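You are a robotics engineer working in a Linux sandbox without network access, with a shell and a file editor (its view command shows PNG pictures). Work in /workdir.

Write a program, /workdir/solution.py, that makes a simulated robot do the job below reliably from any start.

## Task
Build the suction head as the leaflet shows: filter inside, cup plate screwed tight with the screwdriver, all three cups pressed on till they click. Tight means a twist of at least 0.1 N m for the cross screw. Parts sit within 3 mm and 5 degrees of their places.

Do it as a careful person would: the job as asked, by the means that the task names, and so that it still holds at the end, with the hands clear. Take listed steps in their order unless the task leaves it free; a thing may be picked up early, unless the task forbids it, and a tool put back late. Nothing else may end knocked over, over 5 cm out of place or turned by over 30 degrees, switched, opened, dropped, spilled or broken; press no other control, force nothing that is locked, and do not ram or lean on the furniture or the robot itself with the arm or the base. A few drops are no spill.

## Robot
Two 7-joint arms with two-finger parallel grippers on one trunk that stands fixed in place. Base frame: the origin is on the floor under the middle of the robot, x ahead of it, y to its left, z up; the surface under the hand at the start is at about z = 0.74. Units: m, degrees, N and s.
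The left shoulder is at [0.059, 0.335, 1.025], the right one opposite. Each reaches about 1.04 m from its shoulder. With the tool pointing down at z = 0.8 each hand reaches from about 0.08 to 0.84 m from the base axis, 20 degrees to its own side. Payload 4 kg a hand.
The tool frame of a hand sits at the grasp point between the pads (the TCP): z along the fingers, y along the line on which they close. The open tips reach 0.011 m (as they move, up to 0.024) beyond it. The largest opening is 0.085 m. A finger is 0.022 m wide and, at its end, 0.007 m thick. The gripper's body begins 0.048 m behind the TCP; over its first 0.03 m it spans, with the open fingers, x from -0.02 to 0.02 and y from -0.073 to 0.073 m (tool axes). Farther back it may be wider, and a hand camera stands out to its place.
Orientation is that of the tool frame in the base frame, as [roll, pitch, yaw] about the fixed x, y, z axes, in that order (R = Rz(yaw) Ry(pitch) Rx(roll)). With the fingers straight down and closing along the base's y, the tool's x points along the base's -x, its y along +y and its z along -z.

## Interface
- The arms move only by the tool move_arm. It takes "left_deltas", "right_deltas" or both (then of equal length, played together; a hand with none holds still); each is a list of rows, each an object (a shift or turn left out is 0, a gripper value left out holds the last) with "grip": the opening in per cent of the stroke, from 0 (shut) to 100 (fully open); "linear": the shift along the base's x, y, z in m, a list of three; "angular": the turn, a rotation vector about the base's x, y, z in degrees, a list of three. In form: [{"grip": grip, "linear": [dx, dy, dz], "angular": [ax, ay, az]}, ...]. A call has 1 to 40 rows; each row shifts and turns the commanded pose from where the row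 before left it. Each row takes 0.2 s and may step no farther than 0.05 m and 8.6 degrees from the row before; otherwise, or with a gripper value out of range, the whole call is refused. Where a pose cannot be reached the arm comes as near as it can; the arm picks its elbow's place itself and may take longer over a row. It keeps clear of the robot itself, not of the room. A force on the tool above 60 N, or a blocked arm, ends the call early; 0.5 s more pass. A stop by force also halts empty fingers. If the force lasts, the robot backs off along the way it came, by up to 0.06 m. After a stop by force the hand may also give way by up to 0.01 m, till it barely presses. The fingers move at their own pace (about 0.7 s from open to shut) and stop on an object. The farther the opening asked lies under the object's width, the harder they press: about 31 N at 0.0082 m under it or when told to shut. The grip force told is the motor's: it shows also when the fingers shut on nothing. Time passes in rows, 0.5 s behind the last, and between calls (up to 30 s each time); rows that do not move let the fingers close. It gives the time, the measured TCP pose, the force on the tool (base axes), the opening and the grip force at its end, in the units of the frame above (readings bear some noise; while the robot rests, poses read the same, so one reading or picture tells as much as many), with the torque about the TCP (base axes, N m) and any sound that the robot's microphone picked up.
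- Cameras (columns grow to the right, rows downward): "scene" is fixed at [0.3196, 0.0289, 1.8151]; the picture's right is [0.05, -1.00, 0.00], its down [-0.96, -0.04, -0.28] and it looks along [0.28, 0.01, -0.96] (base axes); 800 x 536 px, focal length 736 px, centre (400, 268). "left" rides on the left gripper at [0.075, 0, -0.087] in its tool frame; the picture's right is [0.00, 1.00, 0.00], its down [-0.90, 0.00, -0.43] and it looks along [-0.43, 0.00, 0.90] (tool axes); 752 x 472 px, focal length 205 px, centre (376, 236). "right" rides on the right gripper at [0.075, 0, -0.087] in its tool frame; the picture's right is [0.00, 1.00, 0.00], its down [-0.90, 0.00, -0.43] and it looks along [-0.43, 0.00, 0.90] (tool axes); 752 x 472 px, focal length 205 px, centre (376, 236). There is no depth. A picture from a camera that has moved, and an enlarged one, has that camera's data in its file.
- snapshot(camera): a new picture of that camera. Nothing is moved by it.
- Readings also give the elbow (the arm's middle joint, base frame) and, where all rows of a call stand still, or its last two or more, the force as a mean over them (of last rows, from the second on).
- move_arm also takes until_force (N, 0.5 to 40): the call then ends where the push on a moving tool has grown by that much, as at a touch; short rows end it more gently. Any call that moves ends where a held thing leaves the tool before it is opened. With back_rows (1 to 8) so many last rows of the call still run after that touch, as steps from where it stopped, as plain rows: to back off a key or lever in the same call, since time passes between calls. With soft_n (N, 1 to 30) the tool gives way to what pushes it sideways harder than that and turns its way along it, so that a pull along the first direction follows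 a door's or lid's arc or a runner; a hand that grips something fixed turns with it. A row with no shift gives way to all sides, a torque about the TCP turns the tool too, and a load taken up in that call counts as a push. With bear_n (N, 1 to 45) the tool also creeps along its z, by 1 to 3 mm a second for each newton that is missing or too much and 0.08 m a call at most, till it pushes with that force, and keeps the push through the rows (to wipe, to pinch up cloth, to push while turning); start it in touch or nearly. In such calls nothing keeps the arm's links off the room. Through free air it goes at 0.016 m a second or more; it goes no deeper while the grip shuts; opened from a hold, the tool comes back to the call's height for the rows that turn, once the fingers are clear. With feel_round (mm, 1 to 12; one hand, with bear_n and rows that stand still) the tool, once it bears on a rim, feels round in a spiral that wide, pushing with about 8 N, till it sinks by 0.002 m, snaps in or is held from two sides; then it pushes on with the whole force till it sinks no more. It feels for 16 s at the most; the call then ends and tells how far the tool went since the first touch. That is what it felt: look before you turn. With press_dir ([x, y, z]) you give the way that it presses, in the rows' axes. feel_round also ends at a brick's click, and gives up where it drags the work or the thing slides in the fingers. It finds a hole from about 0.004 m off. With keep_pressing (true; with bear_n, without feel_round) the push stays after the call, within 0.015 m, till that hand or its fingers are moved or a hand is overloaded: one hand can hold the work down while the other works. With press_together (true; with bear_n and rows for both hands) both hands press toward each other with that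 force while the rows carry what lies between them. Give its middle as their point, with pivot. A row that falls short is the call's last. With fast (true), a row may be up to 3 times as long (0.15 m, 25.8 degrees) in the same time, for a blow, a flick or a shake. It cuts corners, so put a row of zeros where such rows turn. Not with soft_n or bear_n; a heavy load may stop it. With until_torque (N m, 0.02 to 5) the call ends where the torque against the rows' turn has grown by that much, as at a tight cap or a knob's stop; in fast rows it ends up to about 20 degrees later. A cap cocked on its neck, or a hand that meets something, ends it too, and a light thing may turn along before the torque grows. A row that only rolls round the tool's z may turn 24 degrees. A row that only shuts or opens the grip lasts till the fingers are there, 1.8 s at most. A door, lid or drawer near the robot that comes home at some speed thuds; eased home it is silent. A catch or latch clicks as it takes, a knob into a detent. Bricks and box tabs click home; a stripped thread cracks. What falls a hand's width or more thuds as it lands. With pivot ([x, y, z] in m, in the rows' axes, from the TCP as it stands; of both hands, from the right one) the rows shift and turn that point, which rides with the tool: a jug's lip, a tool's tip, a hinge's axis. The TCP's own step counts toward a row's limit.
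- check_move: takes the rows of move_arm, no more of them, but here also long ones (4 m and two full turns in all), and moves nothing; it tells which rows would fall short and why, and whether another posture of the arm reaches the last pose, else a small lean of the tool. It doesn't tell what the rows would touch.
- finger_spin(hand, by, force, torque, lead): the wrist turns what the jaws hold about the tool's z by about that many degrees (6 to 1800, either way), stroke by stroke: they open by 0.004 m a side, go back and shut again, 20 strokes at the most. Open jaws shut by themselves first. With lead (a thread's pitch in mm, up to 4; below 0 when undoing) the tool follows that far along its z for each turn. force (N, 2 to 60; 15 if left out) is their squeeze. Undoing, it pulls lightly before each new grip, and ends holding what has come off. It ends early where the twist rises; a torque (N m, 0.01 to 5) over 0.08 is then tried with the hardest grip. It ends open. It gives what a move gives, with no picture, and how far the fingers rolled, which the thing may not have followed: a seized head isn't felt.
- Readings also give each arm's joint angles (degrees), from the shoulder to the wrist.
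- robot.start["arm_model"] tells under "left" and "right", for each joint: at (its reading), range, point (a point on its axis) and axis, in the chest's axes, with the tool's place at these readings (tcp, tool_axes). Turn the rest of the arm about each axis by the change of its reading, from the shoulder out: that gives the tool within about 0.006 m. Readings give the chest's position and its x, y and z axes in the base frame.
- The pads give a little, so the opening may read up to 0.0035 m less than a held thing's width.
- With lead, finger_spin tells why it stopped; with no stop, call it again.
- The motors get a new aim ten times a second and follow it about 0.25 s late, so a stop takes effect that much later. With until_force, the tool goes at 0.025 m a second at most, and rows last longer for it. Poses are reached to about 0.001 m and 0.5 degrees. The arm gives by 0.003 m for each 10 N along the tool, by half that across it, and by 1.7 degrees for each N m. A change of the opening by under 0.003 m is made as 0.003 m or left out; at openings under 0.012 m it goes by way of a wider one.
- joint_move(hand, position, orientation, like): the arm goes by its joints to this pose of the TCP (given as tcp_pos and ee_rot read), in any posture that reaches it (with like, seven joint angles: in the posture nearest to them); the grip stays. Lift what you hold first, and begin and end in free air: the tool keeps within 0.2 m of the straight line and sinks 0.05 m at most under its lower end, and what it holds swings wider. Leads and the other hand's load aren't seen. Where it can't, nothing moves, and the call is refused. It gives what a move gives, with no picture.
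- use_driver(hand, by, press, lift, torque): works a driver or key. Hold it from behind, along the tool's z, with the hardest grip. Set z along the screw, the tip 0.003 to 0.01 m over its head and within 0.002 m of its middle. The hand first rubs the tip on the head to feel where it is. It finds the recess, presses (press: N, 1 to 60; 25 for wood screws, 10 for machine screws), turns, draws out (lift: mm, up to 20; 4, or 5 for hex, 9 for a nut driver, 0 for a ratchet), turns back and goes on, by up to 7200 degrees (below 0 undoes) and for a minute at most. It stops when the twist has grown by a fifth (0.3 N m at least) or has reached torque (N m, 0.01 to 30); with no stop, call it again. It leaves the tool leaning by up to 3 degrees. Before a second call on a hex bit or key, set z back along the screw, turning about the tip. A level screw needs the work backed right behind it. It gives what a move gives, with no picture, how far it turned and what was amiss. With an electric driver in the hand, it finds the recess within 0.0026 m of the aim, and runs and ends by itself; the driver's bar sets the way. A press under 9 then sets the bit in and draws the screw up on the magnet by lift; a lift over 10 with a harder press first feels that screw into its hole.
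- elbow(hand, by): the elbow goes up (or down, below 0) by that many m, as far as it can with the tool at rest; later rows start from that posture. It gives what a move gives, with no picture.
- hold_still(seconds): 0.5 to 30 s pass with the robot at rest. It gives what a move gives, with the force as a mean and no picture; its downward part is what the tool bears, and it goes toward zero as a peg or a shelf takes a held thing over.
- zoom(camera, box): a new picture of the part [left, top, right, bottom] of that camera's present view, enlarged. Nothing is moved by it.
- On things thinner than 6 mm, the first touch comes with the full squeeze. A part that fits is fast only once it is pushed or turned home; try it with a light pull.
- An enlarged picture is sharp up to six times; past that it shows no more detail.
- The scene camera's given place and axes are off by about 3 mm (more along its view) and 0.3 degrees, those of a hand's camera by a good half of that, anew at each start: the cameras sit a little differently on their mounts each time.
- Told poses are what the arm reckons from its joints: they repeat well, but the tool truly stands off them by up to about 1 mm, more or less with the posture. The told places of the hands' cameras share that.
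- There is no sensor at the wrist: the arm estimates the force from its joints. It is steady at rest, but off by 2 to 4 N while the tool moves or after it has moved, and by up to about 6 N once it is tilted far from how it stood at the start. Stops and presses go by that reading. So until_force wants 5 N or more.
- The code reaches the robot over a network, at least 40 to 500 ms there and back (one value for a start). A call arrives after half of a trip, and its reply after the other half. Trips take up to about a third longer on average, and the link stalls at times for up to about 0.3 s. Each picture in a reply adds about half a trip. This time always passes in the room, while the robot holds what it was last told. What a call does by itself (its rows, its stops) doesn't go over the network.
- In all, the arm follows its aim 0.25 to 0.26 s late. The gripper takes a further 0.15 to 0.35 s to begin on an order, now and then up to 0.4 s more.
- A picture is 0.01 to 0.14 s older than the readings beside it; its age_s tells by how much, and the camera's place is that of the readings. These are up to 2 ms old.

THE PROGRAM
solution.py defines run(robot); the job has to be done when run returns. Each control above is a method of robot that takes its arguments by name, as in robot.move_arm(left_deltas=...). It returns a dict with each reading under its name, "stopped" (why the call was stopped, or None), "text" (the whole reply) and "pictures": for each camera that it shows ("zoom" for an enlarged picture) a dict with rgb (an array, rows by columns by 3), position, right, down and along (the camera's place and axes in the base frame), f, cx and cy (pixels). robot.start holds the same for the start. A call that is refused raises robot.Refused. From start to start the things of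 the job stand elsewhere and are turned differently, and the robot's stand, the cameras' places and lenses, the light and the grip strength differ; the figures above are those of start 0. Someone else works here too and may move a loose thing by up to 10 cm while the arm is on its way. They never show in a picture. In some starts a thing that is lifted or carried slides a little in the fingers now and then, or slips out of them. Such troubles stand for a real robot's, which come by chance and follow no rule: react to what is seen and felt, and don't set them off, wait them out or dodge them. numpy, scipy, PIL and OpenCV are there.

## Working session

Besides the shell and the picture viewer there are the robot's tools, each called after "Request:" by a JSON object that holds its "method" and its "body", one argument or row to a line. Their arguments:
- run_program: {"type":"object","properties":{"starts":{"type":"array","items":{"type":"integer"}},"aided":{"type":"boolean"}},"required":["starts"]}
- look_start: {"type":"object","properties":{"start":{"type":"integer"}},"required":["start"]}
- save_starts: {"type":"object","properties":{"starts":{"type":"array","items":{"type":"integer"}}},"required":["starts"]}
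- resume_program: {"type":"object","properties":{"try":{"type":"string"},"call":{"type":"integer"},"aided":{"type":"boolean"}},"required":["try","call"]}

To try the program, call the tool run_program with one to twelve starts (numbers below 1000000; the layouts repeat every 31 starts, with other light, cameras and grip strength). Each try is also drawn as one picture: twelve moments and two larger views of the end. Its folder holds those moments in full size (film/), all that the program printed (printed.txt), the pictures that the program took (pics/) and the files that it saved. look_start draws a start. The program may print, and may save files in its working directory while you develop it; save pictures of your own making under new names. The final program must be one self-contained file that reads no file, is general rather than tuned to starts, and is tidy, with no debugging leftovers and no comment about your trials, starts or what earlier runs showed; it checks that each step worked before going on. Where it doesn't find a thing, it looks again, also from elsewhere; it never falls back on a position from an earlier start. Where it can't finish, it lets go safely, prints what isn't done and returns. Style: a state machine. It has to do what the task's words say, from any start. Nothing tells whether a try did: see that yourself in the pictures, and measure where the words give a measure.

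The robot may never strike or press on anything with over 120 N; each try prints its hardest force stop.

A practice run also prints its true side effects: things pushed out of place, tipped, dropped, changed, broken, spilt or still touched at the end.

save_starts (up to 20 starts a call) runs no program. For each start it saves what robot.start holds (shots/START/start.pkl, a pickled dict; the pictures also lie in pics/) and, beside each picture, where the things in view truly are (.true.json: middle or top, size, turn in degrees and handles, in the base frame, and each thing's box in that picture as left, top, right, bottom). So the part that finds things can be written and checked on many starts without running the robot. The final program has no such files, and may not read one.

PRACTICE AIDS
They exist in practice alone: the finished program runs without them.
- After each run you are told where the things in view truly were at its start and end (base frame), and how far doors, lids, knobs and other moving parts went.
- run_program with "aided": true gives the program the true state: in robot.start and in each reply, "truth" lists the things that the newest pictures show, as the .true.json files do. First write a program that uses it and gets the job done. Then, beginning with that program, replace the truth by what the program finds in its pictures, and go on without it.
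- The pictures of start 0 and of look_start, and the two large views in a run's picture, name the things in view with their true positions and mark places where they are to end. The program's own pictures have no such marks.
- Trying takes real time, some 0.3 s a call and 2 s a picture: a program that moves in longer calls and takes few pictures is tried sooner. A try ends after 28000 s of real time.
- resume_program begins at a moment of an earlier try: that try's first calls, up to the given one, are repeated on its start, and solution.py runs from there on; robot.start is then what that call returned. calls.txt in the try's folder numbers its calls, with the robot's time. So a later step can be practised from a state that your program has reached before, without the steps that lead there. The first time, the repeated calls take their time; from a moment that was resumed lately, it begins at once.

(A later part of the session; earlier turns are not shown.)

```bash
cd /workdir && cat src/40_bench*
```

```text
# -------------------------------------------------------------------- the bench

class Relief:
    """A map of how high things stand on the table, to keep hands and loads clear of them."""
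    CORNER, CELL, SHAPE = np.array([0.05, -0.7]), 0.001, (1100, 1500)
    MARGINS = (0.001, 0.003, 0.006, 0.012)

    def __init__(self, solids):
        self.maps = {0: np.full(self.SHAPE, TABLE, np.float32)}
        for solid in sorted(solids, key=lambda s: s[:, 2].max()):
            corners = ((solid[:, :2] - self.CORNER) / self.CELL)[:, ::-1].round().astype(np.int32)
            cv2.fillConvexPoly(self.maps[0], cv2.convexHull(corners), float(max(TABLE, solid[:, 2].max())))

    def height(self, points, margin=0):
        """The greatest height within the margin round each point."""
        if margin not in self.maps:
            self.maps[margin] = cv2.dilate(self.maps[0], disc(margin / self.CELL))
        cells = np.clip(((points[..., :2] - self.CORNER) / self.CELL).round(), 0, np.array(self.SHAPE) - 1).astype(int)
        return self.maps[margin][cells[..., 0], cells[..., 1]]

    def lift(self, points, clearance):
        """How far the points have to rise to clear all that stands near them."""
        return float((self.height(points, self.MARGINS[-1]) + clearance - points[:, 2]).max())

    def room(self, points):
        """The widest of the margins that the points keep from all that stands on the table."""
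        room = 0.0
        for margin in self.MARGINS:
            if np.any(points[..., 2] < self.height(points, margin) - 1e-4):
                break
            room = margin
        return room


def best_place(view, tint, marks, gaps, z, xs, ys, yaws):
    """The level pose at which the marks show this tint and the gaps do not, and how well."""
    image, best = np.clip(view.tint(tint), 0, 0.8), (pose(), -1.0)
    grid = np.stack([*np.meshgrid(xs, ys), np.full((len(ys), len(xs)), z)], axis=-1)

    def mean_at(points):
        pixels = [view.project(grid + p).astype(np.float32) for p in points]
        return np.mean([cv2.remap(image, uv[..., 0], uv[..., 1], cv2.INTER_LINEAR) for uv in pixels], axis=0)

    for yaw in yaws:
        match = mean_at(marks @ turn(Z, yaw).T) - mean_at(gaps @ turn(Z, yaw).T)
        if match.max() > best[1]:
            best = pose(grid[np.unravel_index(match.argmax(), match.shape)], turn(Z, yaw)), float(match.max())
    return best


def likely_poses(views, tint, marks, around, reach, doubt, face_up):
    """Of many random poses near a point, those at which the marks show this tint most in all the pictures."""
    R = Rotation.random(int(8e7 * reach ** 2), 0).as_matrix()
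    R = R[R[:, 2, 2] > 0] if face_up else R
    places = around + np.random.default_rng(0).uniform(-reach, reach, (len(R), 3))
    points, votes = marks @ R.transpose(0, 2, 1) + places[:, None], 0
    for view in views:
        image, scale = np.clip(view.tint(tint), 0, 1), view.scale(around)
        image = smooth(image, 0.6 * doubt * scale) - smooth(image, 2.5 * doubt * scale)
        pixels = np.clip(view.project(points), 0, view.size - 1).astype(int)
        votes = votes + image[pixels[..., 1], pixels[..., 0]].mean(axis=1)
    return [pose(places[i], R[i]) for i in np.argsort(-votes)[:200]]


def find_housing(view):
    T, match = best_place(view, "red", ring(0.0222, 0, n=16), np.vstack([ring(r, 0, n=8) for r in (0.015, 0.029)]),
                          TABLE + HOUSING_TOP, np.arange(0.35, 0.8, 0.0015), np.arange(-0.35, 0.45, 0.0015), [0])
    return T if match > 0.2 else None


def find_leaflet(view):
    T, match = best_place(view, "blue", LEAFLET_PRINT, LEAFLET_PRINT + 0.025 * Y, TABLE,
                          np.arange(0.7, 1.1, 0.004), np.arange(-0.4, 0.55, 0.004), np.arange(-24, 25, 3))
    return T if match > 0.35 else None


class Bench:
    """What is known of the work place: the fixtures, the head so far, and the loose things."""
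    LEAST_QUALITY = {AIR_FILTER: 0.45, CUP_PLATE: 0.45, SCREW: 0.44, SUCTION_CUP: 0.45, DRIVER: 0.4}

    def __init__(self, housing, leaflet):
        self.housing, self.leaflet = housing, leaflet
        self.mounted, self.loose, self.misses = [], [], []

    def all(self, kind):
        return [thing for thing in self.loose if thing.kind is kind]

    def built_in(self, kind):
        return [thing for thing in self.mounted if thing.kind is kind]

    def unseen(self, kind):
        return kind.count - len(self.built_in(kind)) - len(self.all(kind))

    def forget(self, thing):
        self.loose = [other for other in self.loose if other is not thing]

    def note(self, thing):
        """Lists a thing that fits its picture, in place of one at its spot or else of the one seen longest ago."""
        if thing.quality < self.LEAST_QUALITY[thing.kind]:
            return False
        for other in self.all(thing.kind):
            if apart(other.middle, thing.middle) < 0.6 * thing.kind.radius:
                self.forget(other)
        self.loose.append(thing)
        if self.unseen(thing.kind) < 0:
            self.forget(self.all(thing.kind)[0])
        return True

    def seats(self, kind):
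        """The poses in which the parts of a kind belong; the screws as they stand before they are driven."""
        places = {AIR_FILTER: [-FILTER_DEPTH * Z], CUP_PLATE: [0 * Z], SCREW: SCREW_HOLES, SUCTION_CUP: NIPPLES + CUP_SEAT * Z}
        return [self.housing @ pose(place) for place in places[kind]]

    def free_seats(self, kind):
        return [seat for seat in self.seats(kind)
                if all(apart(origin(seat), thing.middle) > 0.02 for thing in self.built_in(kind))]

    def fixed_solids(self):
        return moved(self.housing, BASE_PLATE + HOUSING + RACK + PEGS) + moved(self.leaflet, LEAFLET) \
            + [s for thing in self.mounted for s in thing.solids]

    def relief(self, without=None, more=()):
        return Relief(self.fixed_solids() + [s for t in self.loose if t is not without for s in t.solids] + list(more))

    def tops(self, kind):
        """The solids on which a thing may rest: the low ones, and those of the head."""
        if not self.built_in(CUP_PLATE):
            head = HOUSING[:1]
        else:
            head = TRIANGLE + BOSS + [ring(0.002, LOOSE_CUP, c) for c in NIPPLES if kind is SUCTION_CUP]
        return moved(self.housing, BASE_PLATE + RACK), moved(self.housing, head)

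    def floors(self, kind, point):
        """The levels on which a thing may rest at this place."""
        def inside(solid):
            return cv2.pointPolygonTest(cv2.convexHull(solid[:, :2].astype(np.float32)), point[:2].tolist(), True)

        low, high = self.tops(kind)
        leeway = 0.002 if kind is SCREW else 0.006
        levels = {round(solid[:, 2].max(), 4) for solid in low + high if inside(solid) > -leeway}
        return levels if any(inside(solid) > leeway for solid in low) else levels | {TABLE}

    def footings(self, kind, view, point):
        """Where a thing may rest that seems to be at this point over the table."""
        height, pixel = point[2] - TABLE, view.project(point)
        levels = {round(solid[:, 2].max(), 4) for tops in self.tops(kind) for solid in tops} | {TABLE}
        feet = {level: view.at_height(pixel, level + height) - height * Z for level in sorted(levels)}
        return [foot for level, foot in feet.items() if level in self.floors(kind, foot)]

    def on_table(self, point):
        return np.all(np.abs(point - origin(self.housing))[:2] < TABLE_HALF)

    def bare_levels(self, view):
        """For each pixel the height of the bare, level surface that it shows; 0 on and near all else."""
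        tops = sum(self.tops(SCREW), [])
        details = RACK_HOLES + (PLATE_HOLES + PIN_HOLE if self.built_in(CUP_PLATE) else TAPPED_HOLES + SEAL + PIN)
        solids = self.fixed_solids() + moved(raised(self.housing, 1e-4), details) \
            + [s for thing in self.loose if thing.kind is not SCREW for s in thing.solids]
        levels = np.full(view.size[::-1], TABLE, np.float32)
        for solid in sorted(solids, key=lambda s: s[:, 2].max()):
            levels[view.cover([solid])] = 0
            if any(np.array_equal(solid, top) for top in tops):
                levels[view.cover([solid[solid[:, 2] > solid[:, 2].max() - 1e-4]])] = solid[:, 2].max()
        levels[view.cover(view.hidden)] = 0
        margin = disc(0.0025 * view.scale(view.at_height((view.size - 1) / 2, TABLE)))
        return levels * (cv2.erode(levels, margin) == cv2.dilate(levels, margin))

    def recognise(self, kind, view, guesses, doubt, before=None):
        """The resting thing that fits the picture best; in doubt it lies or stands as it was seen before.

        A guess is a footing and a hint of the direction.
        """
        def merit(thing):
            return thing.quality + (0.08 if before and abs(before.axis[2] - thing.axis[2]) < 0.5 else 0)

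        poses = [before.pose] if before else []
        for foot, hint in guesses:
            if kind in (AIR_FILTER, SCREW, SUCTION_CUP):
                poses.append(kind.standing(foot))
            if kind in (SCREW, SUCTION_CUP):
                poses.append(kind.upended(foot))
            if kind is CUP_PLATE:
                poses += [kind.standing(foot, hint + a) for a in (0, 120, 240)]
            else:
                poses += [kind.lying(foot, a) for a in ([hint] if kind is DRIVER else range(0, 360, 45))]
        twist = 3 if kind in (CUP_PLATE, DRIVER) else 15
        rough = sorted((self.refit(Thing(kind, T), view, doubt, twist, 3, 64) for T in poses), key=merit)
        best = max(self.rated([self.refit(thing, view, doubt / 2, twist / 3) for thing in rough[-3:]], [view]), key=merit)
        return best if view.share(np.vstack(best.solids)) > 0.6 else Thing(kind, best.pose, 0.0)

    def recognise_leaning(self, level, views):
        """The thing, tilted any way, that fits pictures from several sides best; level is how it seemed to rest."""
        kind, to_middle = level.kind, pose(level.kind.length / 2 * Z)
        looks = [(name, moved(inverse(to_middle), solids)) for name, solids in self.looks(level)]
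        name, solids = ("green", moved(inverse(to_middle), GREEN_ENDS)) if kind is DRIVER else looks[0]
        marks, doubt = np.array([solid.mean(axis=0) for solid in solids]), min(kind.radius / 4, 0.007)
        starts = likely_poses(views, name, marks, level.middle, min(kind.radius, 0.07), doubt, kind in (CUP_PLATE, AIR_FILTER))
        leeway = np.array([[doubt] * 3, [min(15, np.degrees(doubt / kind.radius) * 1.5)] * 3])
        rough = sorted((fit(views, looks, T, *leeway, rounds=2, tries=64) for T in starts), key=lambda r: -r[1])
        fine = [fit(views, looks, T, *leeway / 2, rounds=5) for T, _ in rough[:8]]
        return self.settled(max(self.rated([Thing(kind, T @ inverse(to_middle), quality) for T, quality in fine], views),
                                key=lambda thing: thing.quality))

    def settled(self, thing):
        """A thin thing's height is hard to measure: one that was fitted as nearly resting level does so."""
        kind, ends = thing.kind, np.outer([0, thing.kind.length], Z)
        for floor in self.floors(kind, thing.middle) if kind in (SCREW, DRIVER) else []:
            foot = np.append(thing.middle[:2], floor)
            for T in (kind.lying(foot, bearing(thing.axis)), kind.standing(foot), kind.upended(foot)):
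                if angle(T[:3, 2], thing.axis) < 14 and np.abs(apply(T, ends) - apply(thing.pose, ends)).max() < 0.007:
                    return Thing(kind, T, thing.quality)
        return thing

    def looks(self, thing):
        on_rack = abs(thing.floor - TABLE - RACK_TOP) < 0.002
        return SCREW_ON_WOOD if thing.kind is SCREW and on_rack else thing.kind.looks

    def rated(self, things, views):
        """The fitted things; as outlines alone do not tell a screw, half of its quality is its contrast."""
        if things[0].kind is not SCREW:
            return things
        grounds = [(view, self.bare_levels(view) > 0) for view in views]
        return [Thing(SCREW, t.pose, (t.quality + np.mean([self.contrast(t, *g) for g in grounds])) / 2) for t in things]

    def contrast(self, screw, view, bare):
        """How much more a screw's pixels look like a screw than the bare ones round them."""
        image, scale = view.shade(self.looks(screw)[0][0]), view.scale(screw.middle)
        inside = view.cover(screw.solids)
        around = grown(inside, 0.004 * scale) & ~grown(inside, 0.0015 * scale) & bare
        if not around.any() or not inside.any():
            return 0.0
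        return float(image[inside].mean() - image[around].mean()) * min(1.0, bare[inside].mean() / 0.6)

    def refit(self, thing, view, doubt, twist, rounds=4, tries=160):
        """Fits a thing that rests on a level surface anew."""
        kind, looks = thing.kind, self.looks(thing)
        if kind is not CUP_PLATE and not thing.lies:
            return Thing(kind, *fit([view], looks, thing.pose, (doubt, doubt, 0), rounds=rounds, tries=tries))
        to_middle = pose(kind.length / 2 * Z)
        looks = [(name, moved(inverse(to_middle), solids)) for name, solids in looks]
        frame = axes(Z, X if thing.upright else thing.axis)
        T, quality = fit([view], looks, thing.pose @ to_middle, (doubt, doubt, 0),
                         (0, twist / 2 if kind is SUCTION_CUP else 0, twist), frame, rounds=rounds, tries=tries)
        return Thing(kind, T @ inverse(to_middle), quality)

    def coloured_spots(self, view, passed_over):
        """What may be a filter, plate, cup or screwdriver in a picture: its kind and guesses of its place."""
        known = [s for thing in self.built_in(SUCTION_CUP) + passed_over for s in thing.solids]
        free = ~grown(view.cover(known + view.hidden + moved(self.leaflet, LEAFLET)), 3)

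        def spots(mask, height, least, most):
            return [p for p in view.spots(mask & free, TABLE + height, least, most) if self.on_table(p)][:6]

        rack = grown(view.cover(moved(self.housing, RACK + PEGS)), 5)
        warm = view.tint("orange") > np.where(rack, 0.72, 0.3)
        brass = spots((view.tint("brass") > 0.35) & ~rack, 0.015, 0.004, 0.013)
        green = spots(view.tint("green") > 0.4, 0.017, 0.005, 0.02)
        found = [(SUCTION_CUP, [(p, None)]) for p in spots(view.tint("blue") > 0.5, 0.028, 0.009, 0.03)]
        found += [(AIR_FILTER, [(p, None)]) for p in spots(warm, 0.025, 0.011, 0.026)]
        found.append((CUP_PLATE, [((a + b) / 2 + 0.029 * np.cross(Z, unit(b - a)), bearing(b - a) - 90)
                                  for a, b in itertools.permutations(brass, 2) if 0.07 < apart(a, b) < 0.12]))
        found.append((DRIVER, [(a - 0.012 * unit(b - a), bearing(b - a))
                               for a, b in itertools.permutations(green, 2) if abs(apart(a, b) - 0.079) < 0.012]))
        found = [(kind, [(foot, hint) for point, hint in guesses for foot in self.footings(kind, view, point)])
                 for kind, guesses in found if len(self.built_in(kind)) < kind.count]
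        return [(kind, guesses) for kind, guesses in found if guesses]

    def small_marks(self, view):
        """The footings of what may be a screw in an enlarged picture, the strongest mark first."""
        scale, levels = view.scale(view.at_height((view.size - 1) / 2, TABLE)), self.bare_levels(view)
        grey, bare = view.shade("grey"), levels > 0
        ground = smooth(grey * bare, 0.002 * scale) / smooth(bare, 0.002 * scale).clip(0.01)
        detail = np.minimum(np.abs(smooth(grey, 0.0005 * scale) / ground.clip(0.1) - 1), 0.12)
        marks, plain = smooth(detail * bare, 0.004 * scale), smooth(detail, 2) < 0.02
        peaks = (marks == cv2.dilate(marks, disc(0.006 * scale))) & (marks > 0.018) & bare
        found = []
        for v, u in sorted(np.argwhere(peaks), key=lambda peak: -marks[peak[0], peak[1]]):
            foot = view.at_height((u, v), levels[v, u] + 0.004) - 0.004 * Z
            around = foot + ring(0.019, 0, n=24)
            if self.on_table(foot) and view.shows(around).all():
                us, vs = view.project(around).round().astype(int).T
                if (plain & bare)[vs, us].sum() >= max(4, 0.7 * bare[vs, us].sum()):
                    found.append(foot)
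        return found
```

```bash
cd /workdir && cat src/50_planner*
```

```text
# --------------------------------------------------------------------- planning

HOVER, CLIMB = 0.05, 1.5
ROOM_COST = {0.012: 0, 0.006: 1, 0.003: 3, 0.001: 7, 0.0: np.inf}


@dataclass
class Grasp:
    """A way to take a thing: the tool's pose and the opening with which the fingers come."""
    pose: np.ndarray
    opening: float
    cost: float
    arm: Arm = None


def hovers(arm, grasp):
    """Whether the hand stands over a grasp, ready to go down."""
    return near(arm.pose, arm.within_reach(raised(grasp.pose, HOVER)), 0.015, 20)


def flight(arm, goals, relief, least):
    """Waypoints through the goals that clear the bench and keep the least height over the table; a load stays low."""
    poses, points = [arm.pose] + arm.path(goals, 0.008, 3), arm.points()
    lifts = np.array([max(relief.lift(p, 0.016), TABLE + least - p[:, 2].min()) for p in (apply(T, points) for T in poses)])
    level = np.array([origin(T)[2] for T in poses])
    heights = level + (lifts if arm.load else np.maximum(lifts, 0))
    heights[[0, -1]] = np.maximum(heights, level)[[0, -1]]
    way = np.cumsum([0] + [apart(origin(a), origin(b)) + difference(a, b)[1] / 1000 for a, b in zip(poses, poses[1:])])
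    heights = (heights - CLIMB * np.abs(way[:, None] - way)).max(axis=1)
    heights = np.minimum(np.maximum.accumulate(heights), np.maximum.accumulate(heights[::-1])[::-1])
    corners = cv2.approxPolyDP(np.float32([way, heights]).T.copy(), 0.003, False)[:, 0, 0]
    kept = sorted({0, *np.abs(way - corners[:, None]).argmin(axis=1), len(poses) - 1})
    return [arm.within_reach(raised(poses[i], heights[i] - level[i])) for i in kept]


def hold_of(T, thing):
    """How a thing sits in a hand at pose T. The x axis of a turned part is taken to point toward the wrist."""
    hold = inverse(T) @ thing.pose
    return hold if thing.kind is CUP_PLATE else pose(origin(hold), axes(hold[:3, 2], 0.01 * X - Z))


def plain_grasps(thing):
    """Grasps across the axis of a standing or lying thing."""
    kind, standing = thing.kind, not thing.lies
    spot = thing.middle if kind is AIR_FILTER and thing.lies else thing.along(kind.grip_at)
    tilt = swing(Z, thing.axis * np.sign(thing.axis[2])) if standing else np.eye(3)
    yaws = range(0, 360, 15) if standing else bearing(thing.axis) + np.array([0, 180])
    steep = thing.upright or kind is DRIVER
    pitches = range(-30, 31, 10) if steep else range(-50, 51, 10)
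    floor = thing.floor
    for yaw, pitch in itertools.product(yaws, pitches):
        T = pose(spot, tilt @ tool_axes(yaw) @ turn(Y, pitch))
        T = backed(T, fingertip(kind.width) - kind.grip_depth)
        T = raised(T, max(0, floor + 0.003 - apply(T, pad(kind.width))[:, 2].min()))
        for play, cost in ((0.016, 0), (0.008, 2)):
            yield Grasp(T, kind.width + play, cost + abs(pitch) / (6 if steep else 25))


def pinch(point, floor, yaw, pitch, inset):
    """The tool pose with the fingertips just over the floor and the point this far inside the pads.

    The inset is counted from the pads' edge on the tool's -x side, or from the other edge if below 0.
    """
    R = tool_axes(yaw) @ turn(Y, pitch)
    outline = pad(SCREW.width) @ R.T
    low = outline[:, 2].min()
    a, b, level = outline[:-1], outline[1:], low + 0.0045
    cut = (a[:, 2] < level) != (b[:, 2] < level)
    edges = a[cut] + (b - a)[cut] * ((level - a[cut, 2]) / (b - a)[cut, 2])[:, None]
    spot = edges[1 if inset > 0 else 0] + inset * unit(edges[0] - edges[1])
    return pose([*(point - spot)[:2], floor + 0.001 - low], R)


def head_grasps(screw):
    """Grasps on a lying screw's head that leave its shank free."""
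    head, floor = screw.along(SCREW.grip_at), screw.middle[2] - SCREW.lying_height
    for pitch, (play, cost) in itertools.product(range(0, 51, 10), ((0.007, 0), (0.004, 2))):
        yield Grasp(pinch(head, floor, bearing(-screw.axis), -pitch, 0.0035), SCREW.width + play, cost + pitch / 10)


def any_screw_grasps(screw):
    """Grasps that are only good for moving a screw: across it, aslant, or end to end."""
    floor, head = screw.middle[2] - SCREW.lying_height, screw.along(SCREW.grip_at)
    ways = [(0, head, 0.011, 0.008, 0), (0, head, 0.011, 0.0035, 1), (0, head, 0.011, -0.0035, 1),
            (25, screw.along(0.012), 0.015, 0.009, 3), (-25, screw.along(0.012), 0.015, 0.009, 3),
            (90, screw.middle, 0.019, 0.008, 2), (90, screw.middle, 0.019, 0.0045, 3), (90, screw.middle, 0.019, -0.0045, 3)]
    for (slant, point, span, inset, cost), back, pitch in itertools.product(ways, (0, 180), range(-50, 51, 10)):
        T = pinch(point, floor, bearing(screw.axis) + slant + back, pitch, inset)
        for play, more in ((0.007, 0), (0.004, 2)):
            yield Grasp(T, span + play, cost + more + abs(pitch) / 20)


def shank_grasps(screw):
    """Grasps on a screw that stands on its head, aslant so that it can be laid down."""
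    for yaw, pitch in itertools.product(range(0, 360, 15), range(-40, 41, 10)):
        T = backed(pose(screw.along(0.005), tool_axes(yaw) @ turn(Y, pitch)), fingertip(0.006) - 0.004)
        yield Grasp(T, 0.018, (40 - abs(pitch)) / 10)


def grasps_on(thing, for_good):
    """The ways to take a thing: for good, or just to move it to another place."""
    if thing.kind is AIR_FILTER and for_good and not thing.upright:
        return []
    if thing.kind is not SCREW or thing.upright:
        return plain_grasps(thing)
    if for_good:
        return head_grasps(thing) if thing.lies else []
    if not thing.lies:
        return shank_grasps(thing)
    return [*any_screw_grasps(thing), *(Grasp(g.pose, g.opening, g.cost + 12) for g in plain_grasps(thing))]


def awkwardness(arm, T, opening, relief):
    """How tight a tool pose is for reach and room; infinite if it cannot be taken."""
    strain = arm.strain(T)
    if np.isinf(strain):
        return strain
    local = hand_points(round(opening, 3))
    sag = 0.06 * (fingertip(opening) - local[:, 2:])
    return strain + ROOM_COST[relief.room(apply(T, local) - sag * Z)]


def best_goal(arm, hold, opening, goals, relief, limit=np.inf):
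    """Of the goals (a pose of the load and its cost), the best one: its whole cost, and the load's pose."""
    best, release = (limit, None), inverse(hold)
    for goal, cost in goals:
        if cost < best[0]:
            cost += awkwardness(arm, goal @ release, opening, relief)
            best = (cost, goal) if cost < best[0] else best
    return best


def best_grasp(arms, thing, grasps, goals, relief, tried, limit=np.inf):
    """The grasp that takes the thing to one of the goals with the least cost under the limit, or None."""
    rated = []
    for grasp, arm in itertools.product(grasps, arms):
        cost = grasp.cost + awkwardness(arm, grasp.pose, grasp.opening, relief)
        if cost < limit:
            cost += 4 * sum(near(grasp.pose, T, 0.012, 20) for T in tried) + difference(arm.pose, grasp.pose)[1] / 180
            cost -= 3 * hovers(arm, grasp)
            rated.append(Grasp(grasp.pose, grasp.opening, cost, arm))
    best = None
    for grasp in sorted(rated, key=lambda g: g.cost)[:80]:
        if grasp.cost < limit:
            hold = hold_of(grasp.pose, thing)
            cost, goal = best_goal(grasp.arm, hold, grasp.opening, goals, relief, limit - grasp.cost)
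            if goal is not None:
                limit = grasp.cost + cost
                best = Grasp(grasp.pose, grasp.opening, limit, grasp.arm)
    return best


def spun(seats):
    """Goals for a round part: the seats, turned any way."""
    return [(seat @ pose(R=turn(Z, a)), 0) for seat in seats for a in range(0, 360, 15)]


def spare_places(kind, relief, side):
    """Goals just over bare table that both hands reach; a screw is best left pointing at the arm on this side."""
    grid = [np.array([x, y, TABLE]) for x in np.arange(0.34, 0.53, 0.03) for y in np.arange(-0.2, 0.33, 0.04)]
    around = np.vstack([ring(r + kind.radius, 0) for r in (-kind.radius, 0, 0.02, 0.04, 0.06)])
    free = [p for p in grid if relief.height(p + around, 0.012).max() < TABLE + 0.001]
    goals = []
    for point, a in itertools.product(sorted(free, key=lambda p: apart(p, (0.44, 0.06)))[:2], range(0, 360, 15)):
        foot = point + 0.003 * Z
        if kind is SCREW:
            cost, tip_raised = abs(wrap(a + 35 * side)) / 40, pose(point + 0.016 * Z, axes(heading(a) - 0.45 * Z, Z))
            goals += [(kind.lying(foot, a), cost), (tip_raised, cost + 8), (kind.standing(foot, a), 14), (kind.upended(foot, a), 22)]
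        else:
            goals.append((kind.standing(foot, a), 0))
        if kind is AIR_FILTER:
            goals.append((kind.upended(foot, a), 0))
        if kind in (AIR_FILTER, SUCTION_CUP):
            goals.append((kind.lying(foot, a), 12 + abs(wrap(a - 180)) / 40))
    return sorted(goals, key=lambda goal: goal[1])
```

```bash
cd /workdir && cat src/60_hands*
```

```text
# ----------------------------------------------------------- finding and handling

STROKE_TURN = 270
LOOKOUTS = ((0.0, 0.1, 170), (-0.15, 0.2, 30))
TILES = sorted(box((-0.33, -0.11, 0.11, 0.3), (-0.45, -0.2, 0.08, 0.36), [-HOUSING_TOP]), key=np.linalg.norm)


class Worker:
    """The skills that the job's steps are made of: to find, take, carry, set in and put down."""

    def __init__(self, robot):
        readings = dict(robot.start)
        self.left, self.right = self.arms = [Arm(robot, name, readings) for name in ("left", "right")]
        self.scene = Camera(robot, "scene")
        self.bench, self.upset, self.tried, self.homes = None, False, [], {}

    def other(self, arm):
        return self.right if arm is self.left else self.left

    # Getting about

    def travel(self, arm, goal, alone=True):
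        """Takes a hand to a pose by the lowest way that clears the bench."""
        if near(arm.pose, goal, 0.003, 2):
            return
        if alone and not near(self.other(arm).pose, self.other(arm).parking, 0.01, 5):
            self.travel(self.other(arm), self.other(arm).parking, alone=False)
        relief, points = self.bench.relief(), arm.points()
        aside = pose([0.45, 0.15 * arm.side, 0.9], tool_axes(120 * arm.side))
        for by_way_of, least in itertools.product(([], arm.parkings[:1], [aside]), (0.03, 0.07, 0.12, 0.18)):
            way = flight(arm, [*by_way_of, goal], relief, least)
            cruise = arm.path(way, 0.012, 4)[len(arm.path(way[:1], 0.012, 4)) - 1:]
            if all(relief.room(apply(raised(T, -0.012), points)) == 0.012 for T in cruise) and arm.can_follow(way + [goal]):
                return arm.go(*way, goal, step=0.015 if arm.load else 0.045)
        raise Setback(f"the {arm.name} hand has no clear way")

    def hover(self, arm, point, yaw):
        """Takes a hand to a point for a look downward, or as much higher as the bench asks."""
        T = pose(point, tool_axes(yaw))
        self.travel(arm, arm.within_reach(raised(T, max(0, self.bench.relief().lift(apply(T, arm.points()), 0.015)))))

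    def park(self):
        for arm in self.arms:
            self.travel(arm, arm.parking, alone=False)

    # Finding

    def overview(self, point=None, radius=None):
        return self.scene.look(point, radius, hidden=self.left.solids + self.right.solids)

    def scan(self, look, passed_over):
        """Notes the loose things that one camera shows; look(point, radius) takes its pictures.

        After a setback a thing may have fallen any way, so what is newly seen is inspected.
        """
        bench, whole, new = self.bench, look(), []
        for kind, guesses in bench.coloured_spots(whole, passed_over):
            known = [t for t in bench.all(kind) if any(apart(t.middle, foot) < 0.008 for foot, _ in guesses)]
            if known:
                bench.note(known[0])
            elif not passed_over or bench.unseen(kind):
                middle = np.mean([foot for foot, _ in guesses], axis=0) + 0.02 * Z
                new.append(bench.recognise(kind, look(middle, kind.radius + 0.03), guesses, 0.007))
                bench.note(new[-1])
        examined = [screw.middle for screw in bench.all(SCREW)] + bench.misses
        for tile in apply(bench.housing, TILES):
            if bench.unseen(SCREW) and angle(tile - whole.position, -Z) < 55:
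                for foot in bench.small_marks(look(tile, 0.16))[:5]:
                    if bench.unseen(SCREW) and all(apart(foot, p) > 0.01 for p in examined):
                        examined.append(foot)
                        screw = bench.recognise(SCREW, look(foot, 0.03), [(foot, None)], 0.003)
                        if all(apart(screw.middle, miss) > 0.01 for miss in bench.misses):
                            new.append(screw)
                            bench.note(screw)
        for thing in sorted(new, key=lambda thing: -thing.quality):
            likely = thing.quality > (0.36 if thing.kind is SCREW else 0.0)
            if self.upset and likely and (thing in bench.loose or bench.unseen(thing.kind)):
                self.inspect(thing)

    def inspect(self, thing):
        """Looks at a thing from three sides, and notes it as it truly sits."""
        arm, over = min(self.arms, key=lambda arm: apart(arm.shoulder, thing.middle)), thing.middle + 0.08 * Z
        arm.grip(STROKE)
        views = []
        for side in (-100, 0, 100):
            with suppress(Setback):
                self.hover(arm, over, arm.posture(pose(over, tool_axes(0)))[3] + side)
                views.append(arm.look(thing.middle, 1.4 * thing.kind.radius + 0.018))
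        leaning = self.bench.recognise_leaning(thing, views) if len(views) > 1 else thing
        if leaning.quality > Bench.LEAST_QUALITY[thing.kind]:
            self.bench.forget(thing)
            self.bench.note(leaning)

    def survey(self):
        """Finds the loose things with the scene camera and, while some are missing, with the hands' cameras."""
        self.park()
        self.scan(self.overview, [])
        for (x, y, yaw), arm in itertools.product(LOOKOUTS, self.arms):
            if any(self.bench.unseen(kind) for kind in KINDS):
                self.hover(arm, origin(self.bench.housing) + [x, y * arm.side, 0.14], yaw * arm.side)
                self.scan(arm.look, list(self.bench.loose))
        self.upset = False

    def find(self, kind):
        self.survey()
        if not self.bench.all(kind):
            self.bench.misses = []
            raise Setback(f"no {kind.name} is to be seen")
        return self.bench.all(kind)

    def look_again(self, arm, thing):
        """A close look at a thing under the hand; returns it as it now lies."""
        kind = thing.kind
        hint = bearing(thing.pose[:3, 0] if kind is CUP_PLATE else thing.axis)
        floors = [floor for floor in self.bench.floors(kind, thing.middle) if abs(floor - thing.floor) < 0.02]
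        guesses = [(np.append(thing.middle[:2], floor), hint) for floor in floors or [thing.floor]]
        self.bench.forget(thing)
        seen = self.bench.recognise(kind, arm.look(thing.middle, kind.radius + 0.012), guesses, 0.004, thing)
        if not self.bench.note(seen):
            self.bench.misses.append(thing.middle)
            raise Setback(f"the {kind.name} is not where it was")
        return seen

    def confirm(self, kind, seats):
        """Looks which of these seats hold their part, and records those; returns whether the kind is complete."""
        if kind is SCREW:
            self.hover(self.left, origin(self.bench.housing) + 0.08 * Z, 180)
            view = self.left.look(origin(self.bench.housing), 0.05)
        else:
            self.park()
            view = self.overview(origin(self.bench.housing), 0.1)
        self.bench.mounted = [thing for thing in self.bench.mounted if thing.kind is not kind]
        for seat in seats:
            seen, quality = fit([view], SEATED_LOOKS[kind], seat, (0.002, 0.002, 0), rounds=5)
            if quality > Bench.LEAST_QUALITY[kind] and apart(origin(seen), origin(seat)) < min(0.003, kind.width / 7):
                self.bench.mounted.append(Thing(kind, seat))
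        return not self.bench.free_seats(kind)

    # Taking

    def plan(self, thing, goals, arms, for_good=True, limit=np.inf, more=()):
        """The best grasp that brings a thing to one of the goals: for good, or just to another place."""
        return best_grasp(arms, thing, grasps_on(thing, for_good), goals, self.bench.relief(thing, more), self.tried, limit)

    def take(self, thing, plan):
        """Takes a thing by the grasp that plan(thing) gives; returns the arm, or None if there is no grasp."""
        for looks in range(4):
            grasp = plan(thing)
            if not grasp:
                return None
            arm = grasp.arm
            if looks and hovers(arm, grasp):
                break
            try:
                if abs(arm.opening - grasp.opening) > 0.002:
                    arm.grip(grasp.opening)
                self.travel(arm, arm.within_reach(raised(grasp.pose, HOVER)))
            except Setback:
                self.tried.append(grasp.pose)
                raise
            if looks < 3:
                thing = self.look_again(arm, thing)
        self.tried.append(grasp.pose)
        self.close_on(thing, grasp)
        self.homes.setdefault(thing.kind, thing.pose)
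        arm.lift(0.02, step=0.008)
        return arm

    def close_on(self, thing, grasp):
        arm, kind = grasp.arm, thing.kind
        if abs(arm.opening - grasp.opening) > 0.002:
            arm.grip(grasp.opening)
        arm.go_exactly(raised(grasp.pose, HOVER - 0.005))
        self.bench.forget(thing)
        arm.lower(HOVER - 0.005, 10, 0.004)
        if origin(arm.pose)[2] > origin(grasp.pose)[2] + 0.004:
            raise Setback(f"the fingers met something on their way to the {kind.name}")
        rise = 0.0
        if kind is SCREW and thing.lies and arm.lower(0.004, 5, 0.001):
            rise = origin(arm.pose)[2] + 0.001 - origin(grasp.pose)[2]
            arm.lift(0.001)
        arm.go_exactly(raised(grasp.pose, rise))
        hold = hold_of(raised(arm.pose, -rise), thing)
        arm.grip(0)
        least, most = (0.005, 0.021) if kind is SCREW else (0.55 * kind.width, kind.width + 0.003)
        if not least < arm.opening < most:
            arm.grip(grasp.opening)
            raise Setback(f"the fingers did not close on the {kind.name}")
        arm.load = Thing(kind, shifted(hold, -apply(hold, kind.grip_at * Z)[1] * Y))

    def check_load(self, arm):
        """Measures how the load sits in the fingers; returns the picture."""
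        kind = arm.load.kind
        view = arm.look(arm.held.along(0.3 * kind.length), kind.radius + 0.02)
        pivot = pose(arm.load.along(kind.grip_at))
        squeeze = np.diag([1, min(1, arm.opening / kind.width) if kind is SUCTION_CUP else 1, 1, 1])
        looks = [(name, moved(squeeze @ inverse(pivot) @ arm.load.pose, solids))
                 for name, solids in HELD_LOOKS.get(kind, kind.looks)]
        shift = np.array((0.0015, 0.0007, 0.0002) if kind is SCREW else (0.002, 0.0007, 0.0015))
        T, quality = max((fit([view], looks, arm.pose @ pivot, k * shift, k * np.array((1, 3, 2.5)), arm.pose[:3, :3], rounds=5)
                          for k in (0.5, 1, 1.5)), key=lambda result: result[1])
        arm.load = Thing(kind, inverse(arm.pose) @ T @ inverse(pivot) @ arm.load.pose, quality)
        if quality < 0.33:
            raise Setback(f"the {kind.name} sits askew in the fingers")
        return view

    # Giving up the load

    def choose_goal(self, arm, goals):
        _, goal = best_goal(arm, arm.load.pose, max(arm.opening, arm.load.kind.width) + 0.006, goals, self.bench.relief())
        if goal is None:
            raise Setback(f"the {arm.load.kind.name} cannot be brought to its place as it is held")
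        return goal

    def bring(self, arm, goal, height, marks=None):
        """Carries the load to this height over the goal; returns the goal as the marks round it show it there."""
        self.travel(arm, raised(goal @ inverse(arm.load.pose), height))
        view = self.check_load(arm)
        if not marks:
            return goal
        seen, quality = fit([view], marks, goal, (0.002, 0.002, 0), hidden=arm.held.solids, rounds=5)
        return seen if quality > 0.35 else goal

    def set_in(self, arm, goal, depth, slack, offsets):
        """Lowers the load into a seat of this depth till it is within the slack of the goal, trying each offset."""
        for offset in offsets:
            seat = shifted(goal, offset) @ inverse(arm.load.pose)
            arm.go_exactly(raised(seat, depth + 0.003))
            arm.lower(depth + 0.006)
            if origin(arm.pose)[2] < origin(seat)[2] + slack:
                return
            arm.lift(origin(seat)[2] + depth + 0.003 - origin(arm.pose)[2], step=0.004)
        raise Setback(f"the {arm.load.kind.name} does not go in")

    def release(self, arm, play=0.008):
        """Opens the fingers a little and lifts them off."""
        arm.let_go(max(arm.opening, arm.load.kind.width) + play)
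        arm.lift(HOVER, step=0.01)

    def put_down(self, arm, goals):
        goal = self.choose_goal(arm, goals)
        self.travel(arm, raised(goal @ inverse(arm.load.pose), 0.02))
        arm.lower(0.033)
        self.release(arm)

    def move_aside(self, thing, side):
        """Moves a thing to a spare place, where either hand can take it well; returns whether it could."""
        places = spare_places(thing.kind, self.bench.relief(), side)
        arm = self.take(thing, lambda seen: self.plan(seen, places, self.arms, for_good=False))
        if arm:
            self.put_down(arm, places)
        return bool(arm)

    def fetch(self, kind, goals, arms=None):
        """Takes a thing so that it can go to one of the goals, moving awkward ones or their neighbours first."""
        arms = arms or self.arms
        side = min(arms, key=lambda arm: apart(arm.shoulder, origin(goals[0][0]))).side
        for limit in (9, 14, 19, np.inf):
            things = self.find(kind)
            plans = [(grasp.cost, i) for i, thing in enumerate(things) if (grasp := self.plan(thing, goals, arms, limit=limit))]
            if plans:
                arm = self.take(things[min(plans)[1]], lambda seen: self.plan(seen, goals, arms, limit=limit + 3))
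                if arm:
                    return arm
                continue
            neighbours = [t for t in self.bench.loose if t.kind not in (kind, DRIVER)
                          and any(apart(t.middle, thing.middle) < t.kind.radius + 0.06 for thing in things)]
            any(self.move_aside(thing, side) for thing in things + neighbours)
        for thing in self.bench.all(kind):
            self.bench.forget(thing)
            self.bench.misses.append(thing.middle)
        raise Setback(f"there is no way to take the {kind.name}")

    def hand_over(self, giver, hold, width):
        """The other hand takes the screwdriver, to hold it in this way where it is so wide."""
        taker = self.other(giver)
        taker.grip(width + 0.025)
        self.travel(taker, backed(giver.held.pose @ inverse(hold), 0.08), alone=False)
        view = taker.look(giver.held.middle, 0.1)
        to_middle = pose(0.11 * Z)
        looks = [(name, moved(inverse(to_middle), solids)) for name, solids in HELD_LOOKS[DRIVER]]
        seen, quality = fit([view], looks, giver.held.pose @ to_middle, (0.0015, 0.0015, 0.001), (1, 1, 0),
                            giver.held.pose[:3, :3], giver.solids[:6], rounds=5)
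        if quality < 0.3:
            raise Setback("the screwdriver does not show where it should be held")
        grasp = seen @ inverse(to_middle) @ inverse(hold)
        taker.go_exactly(backed(grasp, 0.06))
        taker.move(grasp, step=0.004, until_force=8)
        if not near(taker.pose, grasp, 0.004, 3):
            taker.go(backed(taker.pose, 0.08))
            raise Setback("the fingers met the screwdriver too early")
        taker.grip(0)
        if abs(taker.opening - width) > 0.004:
            taker.grip(width + 0.025)
            taker.go(backed(taker.pose, 0.08))
            raise Setback("the fingers did not close on the screwdriver")
        taker.load = Thing(DRIVER, hold)
        giver.let_go(giver.opening + 0.025)
        giver.go(backed(giver.pose, 0.09), step=0.02)

    # Cups

    def push_home(self, arm, seat):
        """Presses on a loose cup with the shut fingers."""
        arm.grip(0)
        rim = apply(raised(seat, LOOSE_CUP - CUP_SEAT), SUCTION_CUP.length * Z)
        touches = [backed(pose(rim, tool_axes(yaw) @ turn(Y, pitch)), fingertip(0))
                   for pitch in (0, -10, 10, -20, 20) for yaw in range(0, 360, 15)]
        touch = min(touches, key=lambda T: arm.strain(T) + angle(T[:3, 2], -Z) / 5 + difference(arm.pose, T)[1] / 90)
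        self.travel(arm, raised(touch, 0.005))
        arm.lower(0.025)
        arm.press(origin(touch)[2] - 0.02)
        arm.lift(HOVER)

    def straighten(self, arm, seat, grasp):
        """Sets a cup upright, as it has some play on its nipple; returns whether it stands straight."""
        for _ in range(5):
            arm.grip(SUCTION_CUP.width + 0.013)
            self.travel(arm, raised(grasp, HOVER))
            view = arm.look(apply(seat, 0.02 * Z), 0.04)
            seen, quality = fit([view], SUCTION_CUP.looks, seat, (0.0003, 0.0003, 0.0005), (4, 4, 0), rounds=5)
            if quality < 0.45 or angle(seen[:3, 2], Z) < 2.3:
                return quality >= 0.45
            lean = SUCTION_CUP.grip_at * seen[:3, 2] * [1, 1, 0]
            arm.go_exactly(shifted(grasp, lean + 0.025 * Z))
            arm.lower(0.025, 10, 0.004)
            arm.grip(0)
            arm.go(shifted(arm.pose, -lean - 0.0015 * unit(lean)), step=0.002)
        arm.grip(SUCTION_CUP.width + 0.013)
        return False

    # Driving

    def driver_axes(self, arm, head):
        """How to hold the screwdriver at a stroke's start: upright, or leaning as far as the arm's length asks."""
        boss = apply(self.bench.housing, (BOSS_TOP + 0.015) * Z)
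        toward = np.cross(Z, unit((arm.shoulder - head) * [1, 1, 0]))
        yaw = arm.posture(pose(head + 0.16 * Z, tool_axes(0)))[3] + STROKE_TURN / 2 + 5
        R = tool_axes(yaw) @ arm.load.pose[:3, :3]
        for lean in range(12):
            leaning = swing(R[:, 2], turn(toward, lean) @ Z) @ R
            poses = [pose(boss, leaning)] + [pose(head, leaning @ turn(Z, -a)) for a in range(0, STROKE_TURN + 1, 45)]
            if all(arm.posture(T @ inverse(arm.load.pose))[0] < 0.725 for T in poses):
                break
        return leaning

    def find_bit(self, arm, R):
        """Measures where the bit is: by a touch on the plate's boss, and in a picture with the boss behind it."""
        boss = apply(self.bench.housing, BOSS_TOP * Z)
        self.travel(arm, pose(boss + 0.012 * Z, R) @ inverse(arm.load.pose))
        for _ in range(3):
            if not arm.lower(0.025, 5, 0.001):
                raise Setback("the bit does not touch the plate")
            excess = origin(arm.held.pose)[2] - boss[2]
            arm.load = Thing(DRIVER, arm.load.pose @ pose(-excess * Z))
            if abs(excess) < 0.0006:
                break
        arm.lift(0.01)
        view, held = arm.look(origin(arm.held.pose), 0.03), arm.held.pose
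        seen, quality = held, 0.0
        for slide, spin in itertools.product((0, -0.004, 0.004, -0.008, 0.008, -0.012, 0.012), (0, 45)):
            T = shifted(held, slide * arm.pose[:3, 0]) @ pose(R=turn(Z, spin))
            if quality < 0.65:
                result = fit([view], [("dark", WINGS)], T, (0.002, 0.0015, 0), (0, 0, 20), arm.pose[:3, :3], moved(T, BLADE))
                seen, quality = max(result, (seen, quality), key=lambda pair: pair[1])
        if quality < 0.4:
            raise Setback("the bit does not show where it should be")
        tip = apply(inverse(arm.pose), origin(seen))
        arm.load = Thing(DRIVER, pose(tip, swing(arm.load.axis, arm.load.along(0.165) - tip) @ arm.load.pose[:3, :3]))

    def set_bit(self, arm, head, R):
        """Lowers the bit into the recess of the screw head at this point."""
        arm.go(*[pose(head + height * Z, R) @ inverse(arm.load.pose) for height in (0.022, 0.005)], step=0.012)
        arm.rest()
        miss = (head - origin(arm.held.pose)) * [1, 1, 0]
        if np.linalg.norm(miss) > 0.0005:
            arm.go(shifted(arm.pose, miss - 0.001 * Z))
        arm.lower(0.016, 5, 0.001)

    def find_head(self, arm, seat):
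        """The top of the screw that stands in this seat, as the driving hand sees it, or None."""
        top = apply(seat, SCREW.length * Z)
        self.find_bit(arm, self.driver_axes(arm, top))
        self.travel(arm, pose(top + 0.035 * Z, self.driver_axes(arm, top)) @ inverse(arm.load.pose))
        seen, quality = fit([arm.look(top, 0.03)], SEATED_LOOKS[SCREW], seat, (0.002, 0.002, 0),
                            hidden=arm.held.solids, rounds=5)
        return apply(seen, SCREW.length * Z) if quality > 0.48 else None

    def drive(self, arm, head):
        """Drives the screw whose head stood at this point, stroke by stroke, till it is down and the twist rises."""
        def left_to_go():
            return origin(arm.held.pose)[2] - (head[2] - RECESS - SCREW_TRAVEL)

        least = SCREW_TRAVEL
        for _ in range(14):
            self.find_bit(arm, self.driver_axes(arm, head))
            R = self.driver_axes(arm, head)
            self.set_bit(arm, head, R)
            risen = arm.twist(head, R[:, 2], STROKE_TURN, 8.2 if min(least, left_to_go()) > 0.0016 else 3.0)
            least = min(least, left_to_go())
            tight = risen and left_to_go() < 0.0012 and arm.twist(head, R[:, 2], 24, 2.0)
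            arm.lift(0.03, step=0.006)
            if tight:
                return
        raise Setback("the screw does not get tight")
```

```bash
cd /workdir && head -c 29000 src/70_job*
```

```text
# ---------------------------------------------------------------------- the job

WORK_AREA = box(np.linspace(0.35, 0.85, 9), np.linspace(-0.25, 0.4, 9), [TABLE])
HANDOVER = pose([0.42, -0.06, 0.805], axes([0, 1, 1], Z))
HANDLE_HOLD = inverse(pose(0.155 * Z, axes(-Z, Y)))


class Job(Worker):
    """The state machine. Each state returns the next one; after a Setback it is entered anew by way of recover."""
    PATIENCE = 24

    def __init__(self, robot):
        super().__init__(robot)
        self.interrupted, self.felt_home = None, {CUP_PLATE: [], SUCTION_CUP: []}
        self.head, self.tight = None, 0
        self.blade_hold = None

    def run(self):
        state, visits = self.get_ready, Counter()
        while state:
            visits[state] += 1
            if visits[state] > self.PATIENCE:
                state = self.give_up
            try:
                following = state()
            except Setback as setback:
                print(f"{state.__name__}: {setback}")
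                if state != self.recover:
                    self.interrupted, visits[self.recover] = state, 0
                following = self.recover
            state = following

    def get_ready(self):
        for arm in self.arms:
            arm.unwind()
            arm.calibrate()
            arm.lift(0.09, step=0.045)
            for arm.parking in arm.parkings:
                arm.go(arm.parking)
                if self.scene.look(hidden=arm.solids).share(WORK_AREA) > 0.95:
                    break
        return self.find_fixtures

    def find_fixtures(self):
        if self.bench:
            self.park()
        self.scene.balance(self.scene.look(np.array([0.5, 0.05, TABLE]), 0.15))
        view = self.scene.look()
        housing, leaflet = find_housing(view), find_leaflet(view)
        if housing is None or leaflet is None:
            raise Setback("the housing or the leaflet is not to be seen")
        looks = [("red", SEAL), ("dark", TAPPED_HOLES)]
        housing, _ = fit([self.scene.look(origin(housing), 0.06)], looks, housing, (0.002, 0.002, 0))
        self.bench = Bench(housing, leaflet)
        places = []
        for yaw in (60, 240):
            self.hover(self.left, origin(housing) + 0.07 * Z, yaw)
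            T, quality = fit([self.left.look(origin(housing), 0.06)], looks, housing, (0.006, 0.006, 0), (0, 0, 2), rounds=5)
            if quality < 0.4:
                raise Setback("the housing is not where it seemed to be")
            places.append(T)
        error = np.mean([origin(T) for T in places], axis=0) - origin(housing)
        yaw = np.mean([bearing(T[:3, 0]) for T in places])
        self.scene.error = self.scene.error + error
        self.bench = Bench(pose(origin(housing) + error, turn(Z, yaw)), shifted(leaflet, error))
        return self.insert_filter

    def insert_filter(self):
        seats = self.bench.seats(AIR_FILTER)
        if self.confirm(AIR_FILTER, seats):
            return self.clear_round_housing
        goals = spun(seats)
        arm = self.fetch(AIR_FILTER, goals)
        goal = self.bring(arm, self.choose_goal(arm, goals), 0.045, [("red", moved(pose(FILTER_DEPTH * Z), SEAL))])
        self.set_in(arm, goal, FILTER_DEPTH, 0.004, probing(0.0015, 2))
        self.release(arm)
        return self.insert_filter

    def clear_round_housing(self):
        """Moves away the screws and cups that the growing head would overhang."""
        self.survey()
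        bench = self.bench
        head = moved(bench.housing, CUP_PLATE.solids) + [s for seat in bench.seats(SUCTION_CUP) for s in moved(seat, CUP)]
        for thing in bench.all(SCREW) + bench.all(SUCTION_CUP):
            places = spare_places(thing.kind, bench.relief(), 1)
            if apart(thing.middle, origin(bench.housing)) < 0.16:
                now, later = (self.plan(thing, places, self.arms, False, more=more) for more in ((), head))
                if now and (not later or later.cost > now.cost + 2.5) and self.move_aside(thing, 1):
                    return self.clear_round_housing
        return self.seat_plate

    def seat_plate(self):
        if self.confirm(CUP_PLATE, self.felt_home[CUP_PLATE]):
            return self.stand_screw
        goal = self.bench.housing
        arm = self.fetch(CUP_PLATE, [(goal, 0)])
        self.bring(arm, goal, 0.035)
        self.set_in(arm, goal, 0.014, 0.0025, probing(0.0012, 2))
        self.felt_home[CUP_PLATE] = [goal]
        self.bench.mounted.append(Thing(CUP_PLATE, goal))
        self.release(arm)
        return self.seat_plate

    def stand_screw(self):
        seats = [raised(seat, -SCREW_TRAVEL * (i < self.tight)) for i, seat in enumerate(self.bench.seats(SCREW))]
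        if self.confirm(SCREW, seats):
            return self.take_driver
        goals = spun([raised(seat, 0.002) for seat in self.bench.free_seats(SCREW)])
        arm = self.fetch(SCREW, goals)
        if abs(arm.opening - SCREW.width) > 0.002:
            raise Setback("the screw is not held by its head")
        goal = self.bring(arm, self.choose_goal(arm, goals), 0.016, [("dark", [ring(0.0034, PLATE_TOP - 0.0025)])])
        self.set_in(arm, goal, PLATE_TOP - 0.002, 0.003, probing(0.0012, 2))
        self.release(arm, 0.005)
        return self.stand_screw

    def take_driver(self):
        """The right hand lifts the screwdriver by its blade, and the left takes its handle from behind."""
        giver = self.fetch(DRIVER, [(HANDOVER, 0)], [self.right])
        self.blade_hold = giver.load.pose
        self.travel(giver, HANDOVER @ inverse(giver.load.pose))
        self.hand_over(giver, HANDLE_HOLD, 0.031)
        return self.tighten

    def tighten(self):
        if not self.left.load:
            return self.take_driver
        if self.head is None:
            self.head = self.find_head(self.left, self.bench.seats(SCREW)[self.tight])
        if self.head is None:
            return self.return_driver
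        self.drive(self.left, self.head)
        self.head, self.tight = None, self.tight + 1
        return self.tighten if self.tight < SCREW.count else self.return_driver

    def return_driver(self):
        goals = [(raised(self.homes[DRIVER], 0.003), 0)]
        if self.left.load:
            self.travel(self.left, HANDOVER @ inverse(self.left.load.pose))
            self.hand_over(self.left, self.blade_hold, DRIVER.width)
            self.put_down(self.right, goals)
        driver, home = self.find(DRIVER)[0], Thing(DRIVER, self.homes[DRIVER])
        if apart(driver.middle, home.middle) < 0.015 and angle(driver.axis, home.axis) < 10:
            return self.press_cup if self.tight == SCREW.count else self.stand_screw
        self.put_down(self.fetch(DRIVER, goals), goals)
        return self.return_driver

    def press_cup(self):
        if self.confirm(SUCTION_CUP, self.felt_home[SUCTION_CUP]):
            print("The suction head is built.")
            return None
        goals = spun(self.bench.free_seats(SUCTION_CUP))
        arm = self.fetch(SUCTION_CUP, goals)
        seat = self.choose_goal(arm, goals)
        nipple = moved(pose(-NIPPLES[0] - CUP_SEAT * Z), BRASS[1:2]) + lathe((-0.005, 0.0078), (0.0005, 0.0078))
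        goal = self.bring(arm, seat, 0.032, [("brass", nipple)])
        grasp, clicks = goal @ inverse(arm.load.pose), arm.clicks
        self.set_in(arm, goal, 0.01, 0.012, [np.zeros(3)])
        arm.press(origin(grasp)[2] - 0.004)
        self.release(arm, 0.012)
        if arm.clicks == clicks:
            self.push_home(arm, goal)
        if arm.clicks == clicks:
            raise Setback("the cup does not click")
        self.bench.mounted.append(Thing(SUCTION_CUP, seat))
        self.felt_home[SUCTION_CUP] = [cup.pose for cup in self.bench.built_in(SUCTION_CUP)]
        if not self.straighten(arm, goal, grasp):
            print("A cup may not stand quite straight.")
        return self.press_cup

    def recover(self):
        """Lifts the hands clear and frees them; only a screwdriver in working hold is kept."""
        self.upset = True
        for arm in sorted(self.arms, key=lambda arm: bool(arm.load)):
            if self.bench and not near(arm.pose, arm.parking, 0.01, 5):
                arm.lift(HOVER if not arm.load else 0.03)
            if arm.load and arm.load.kind is not DRIVER:
                self.put_down(arm, spare_places(arm.load.kind, self.bench.relief(), arm.side))
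            elif arm.load and not near(arm.load.pose, HANDLE_HOLD, 0.05, 30):
                self.put_down(arm, [(raised(self.homes[DRIVER], 0.003), 0)])
            if self.bench and not arm.load and not arm.can_follow([raised(arm.pose, 0.01), arm.parking]):
                arm.lift(max(0.01, origin(arm.parking)[2] + HOVER - origin(arm.pose)[2]))
                arm.unwind()
        return self.interrupted

    def give_up(self):
        """Leaves the hands empty and clear, and tells what is not done."""
        if DRIVER in self.homes:
            with suppress(Setback):
                self.return_driver()
        for arm in self.arms:
            with suppress(Setback):
                if arm.load:
                    arm.lower(arm.held.floor - TABLE + 0.005, step=0.005)
                    self.release(arm)
        if self.bench:
            with suppress(Setback):
                self.park()
        for kind in (AIR_FILTER, CUP_PLATE, SCREW, SUCTION_CUP):
            missing = len(self.bench.free_seats(kind)) if self.bench else kind.count
            if missing:
                print(f"Not done: {missing} x {kind.name} not in place.")
        if self.tight < SCREW.count:
            print(f"Not done: {SCREW.count - self.tight} x screw not tight.")


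def run(robot):
    Job(robot).run()
```

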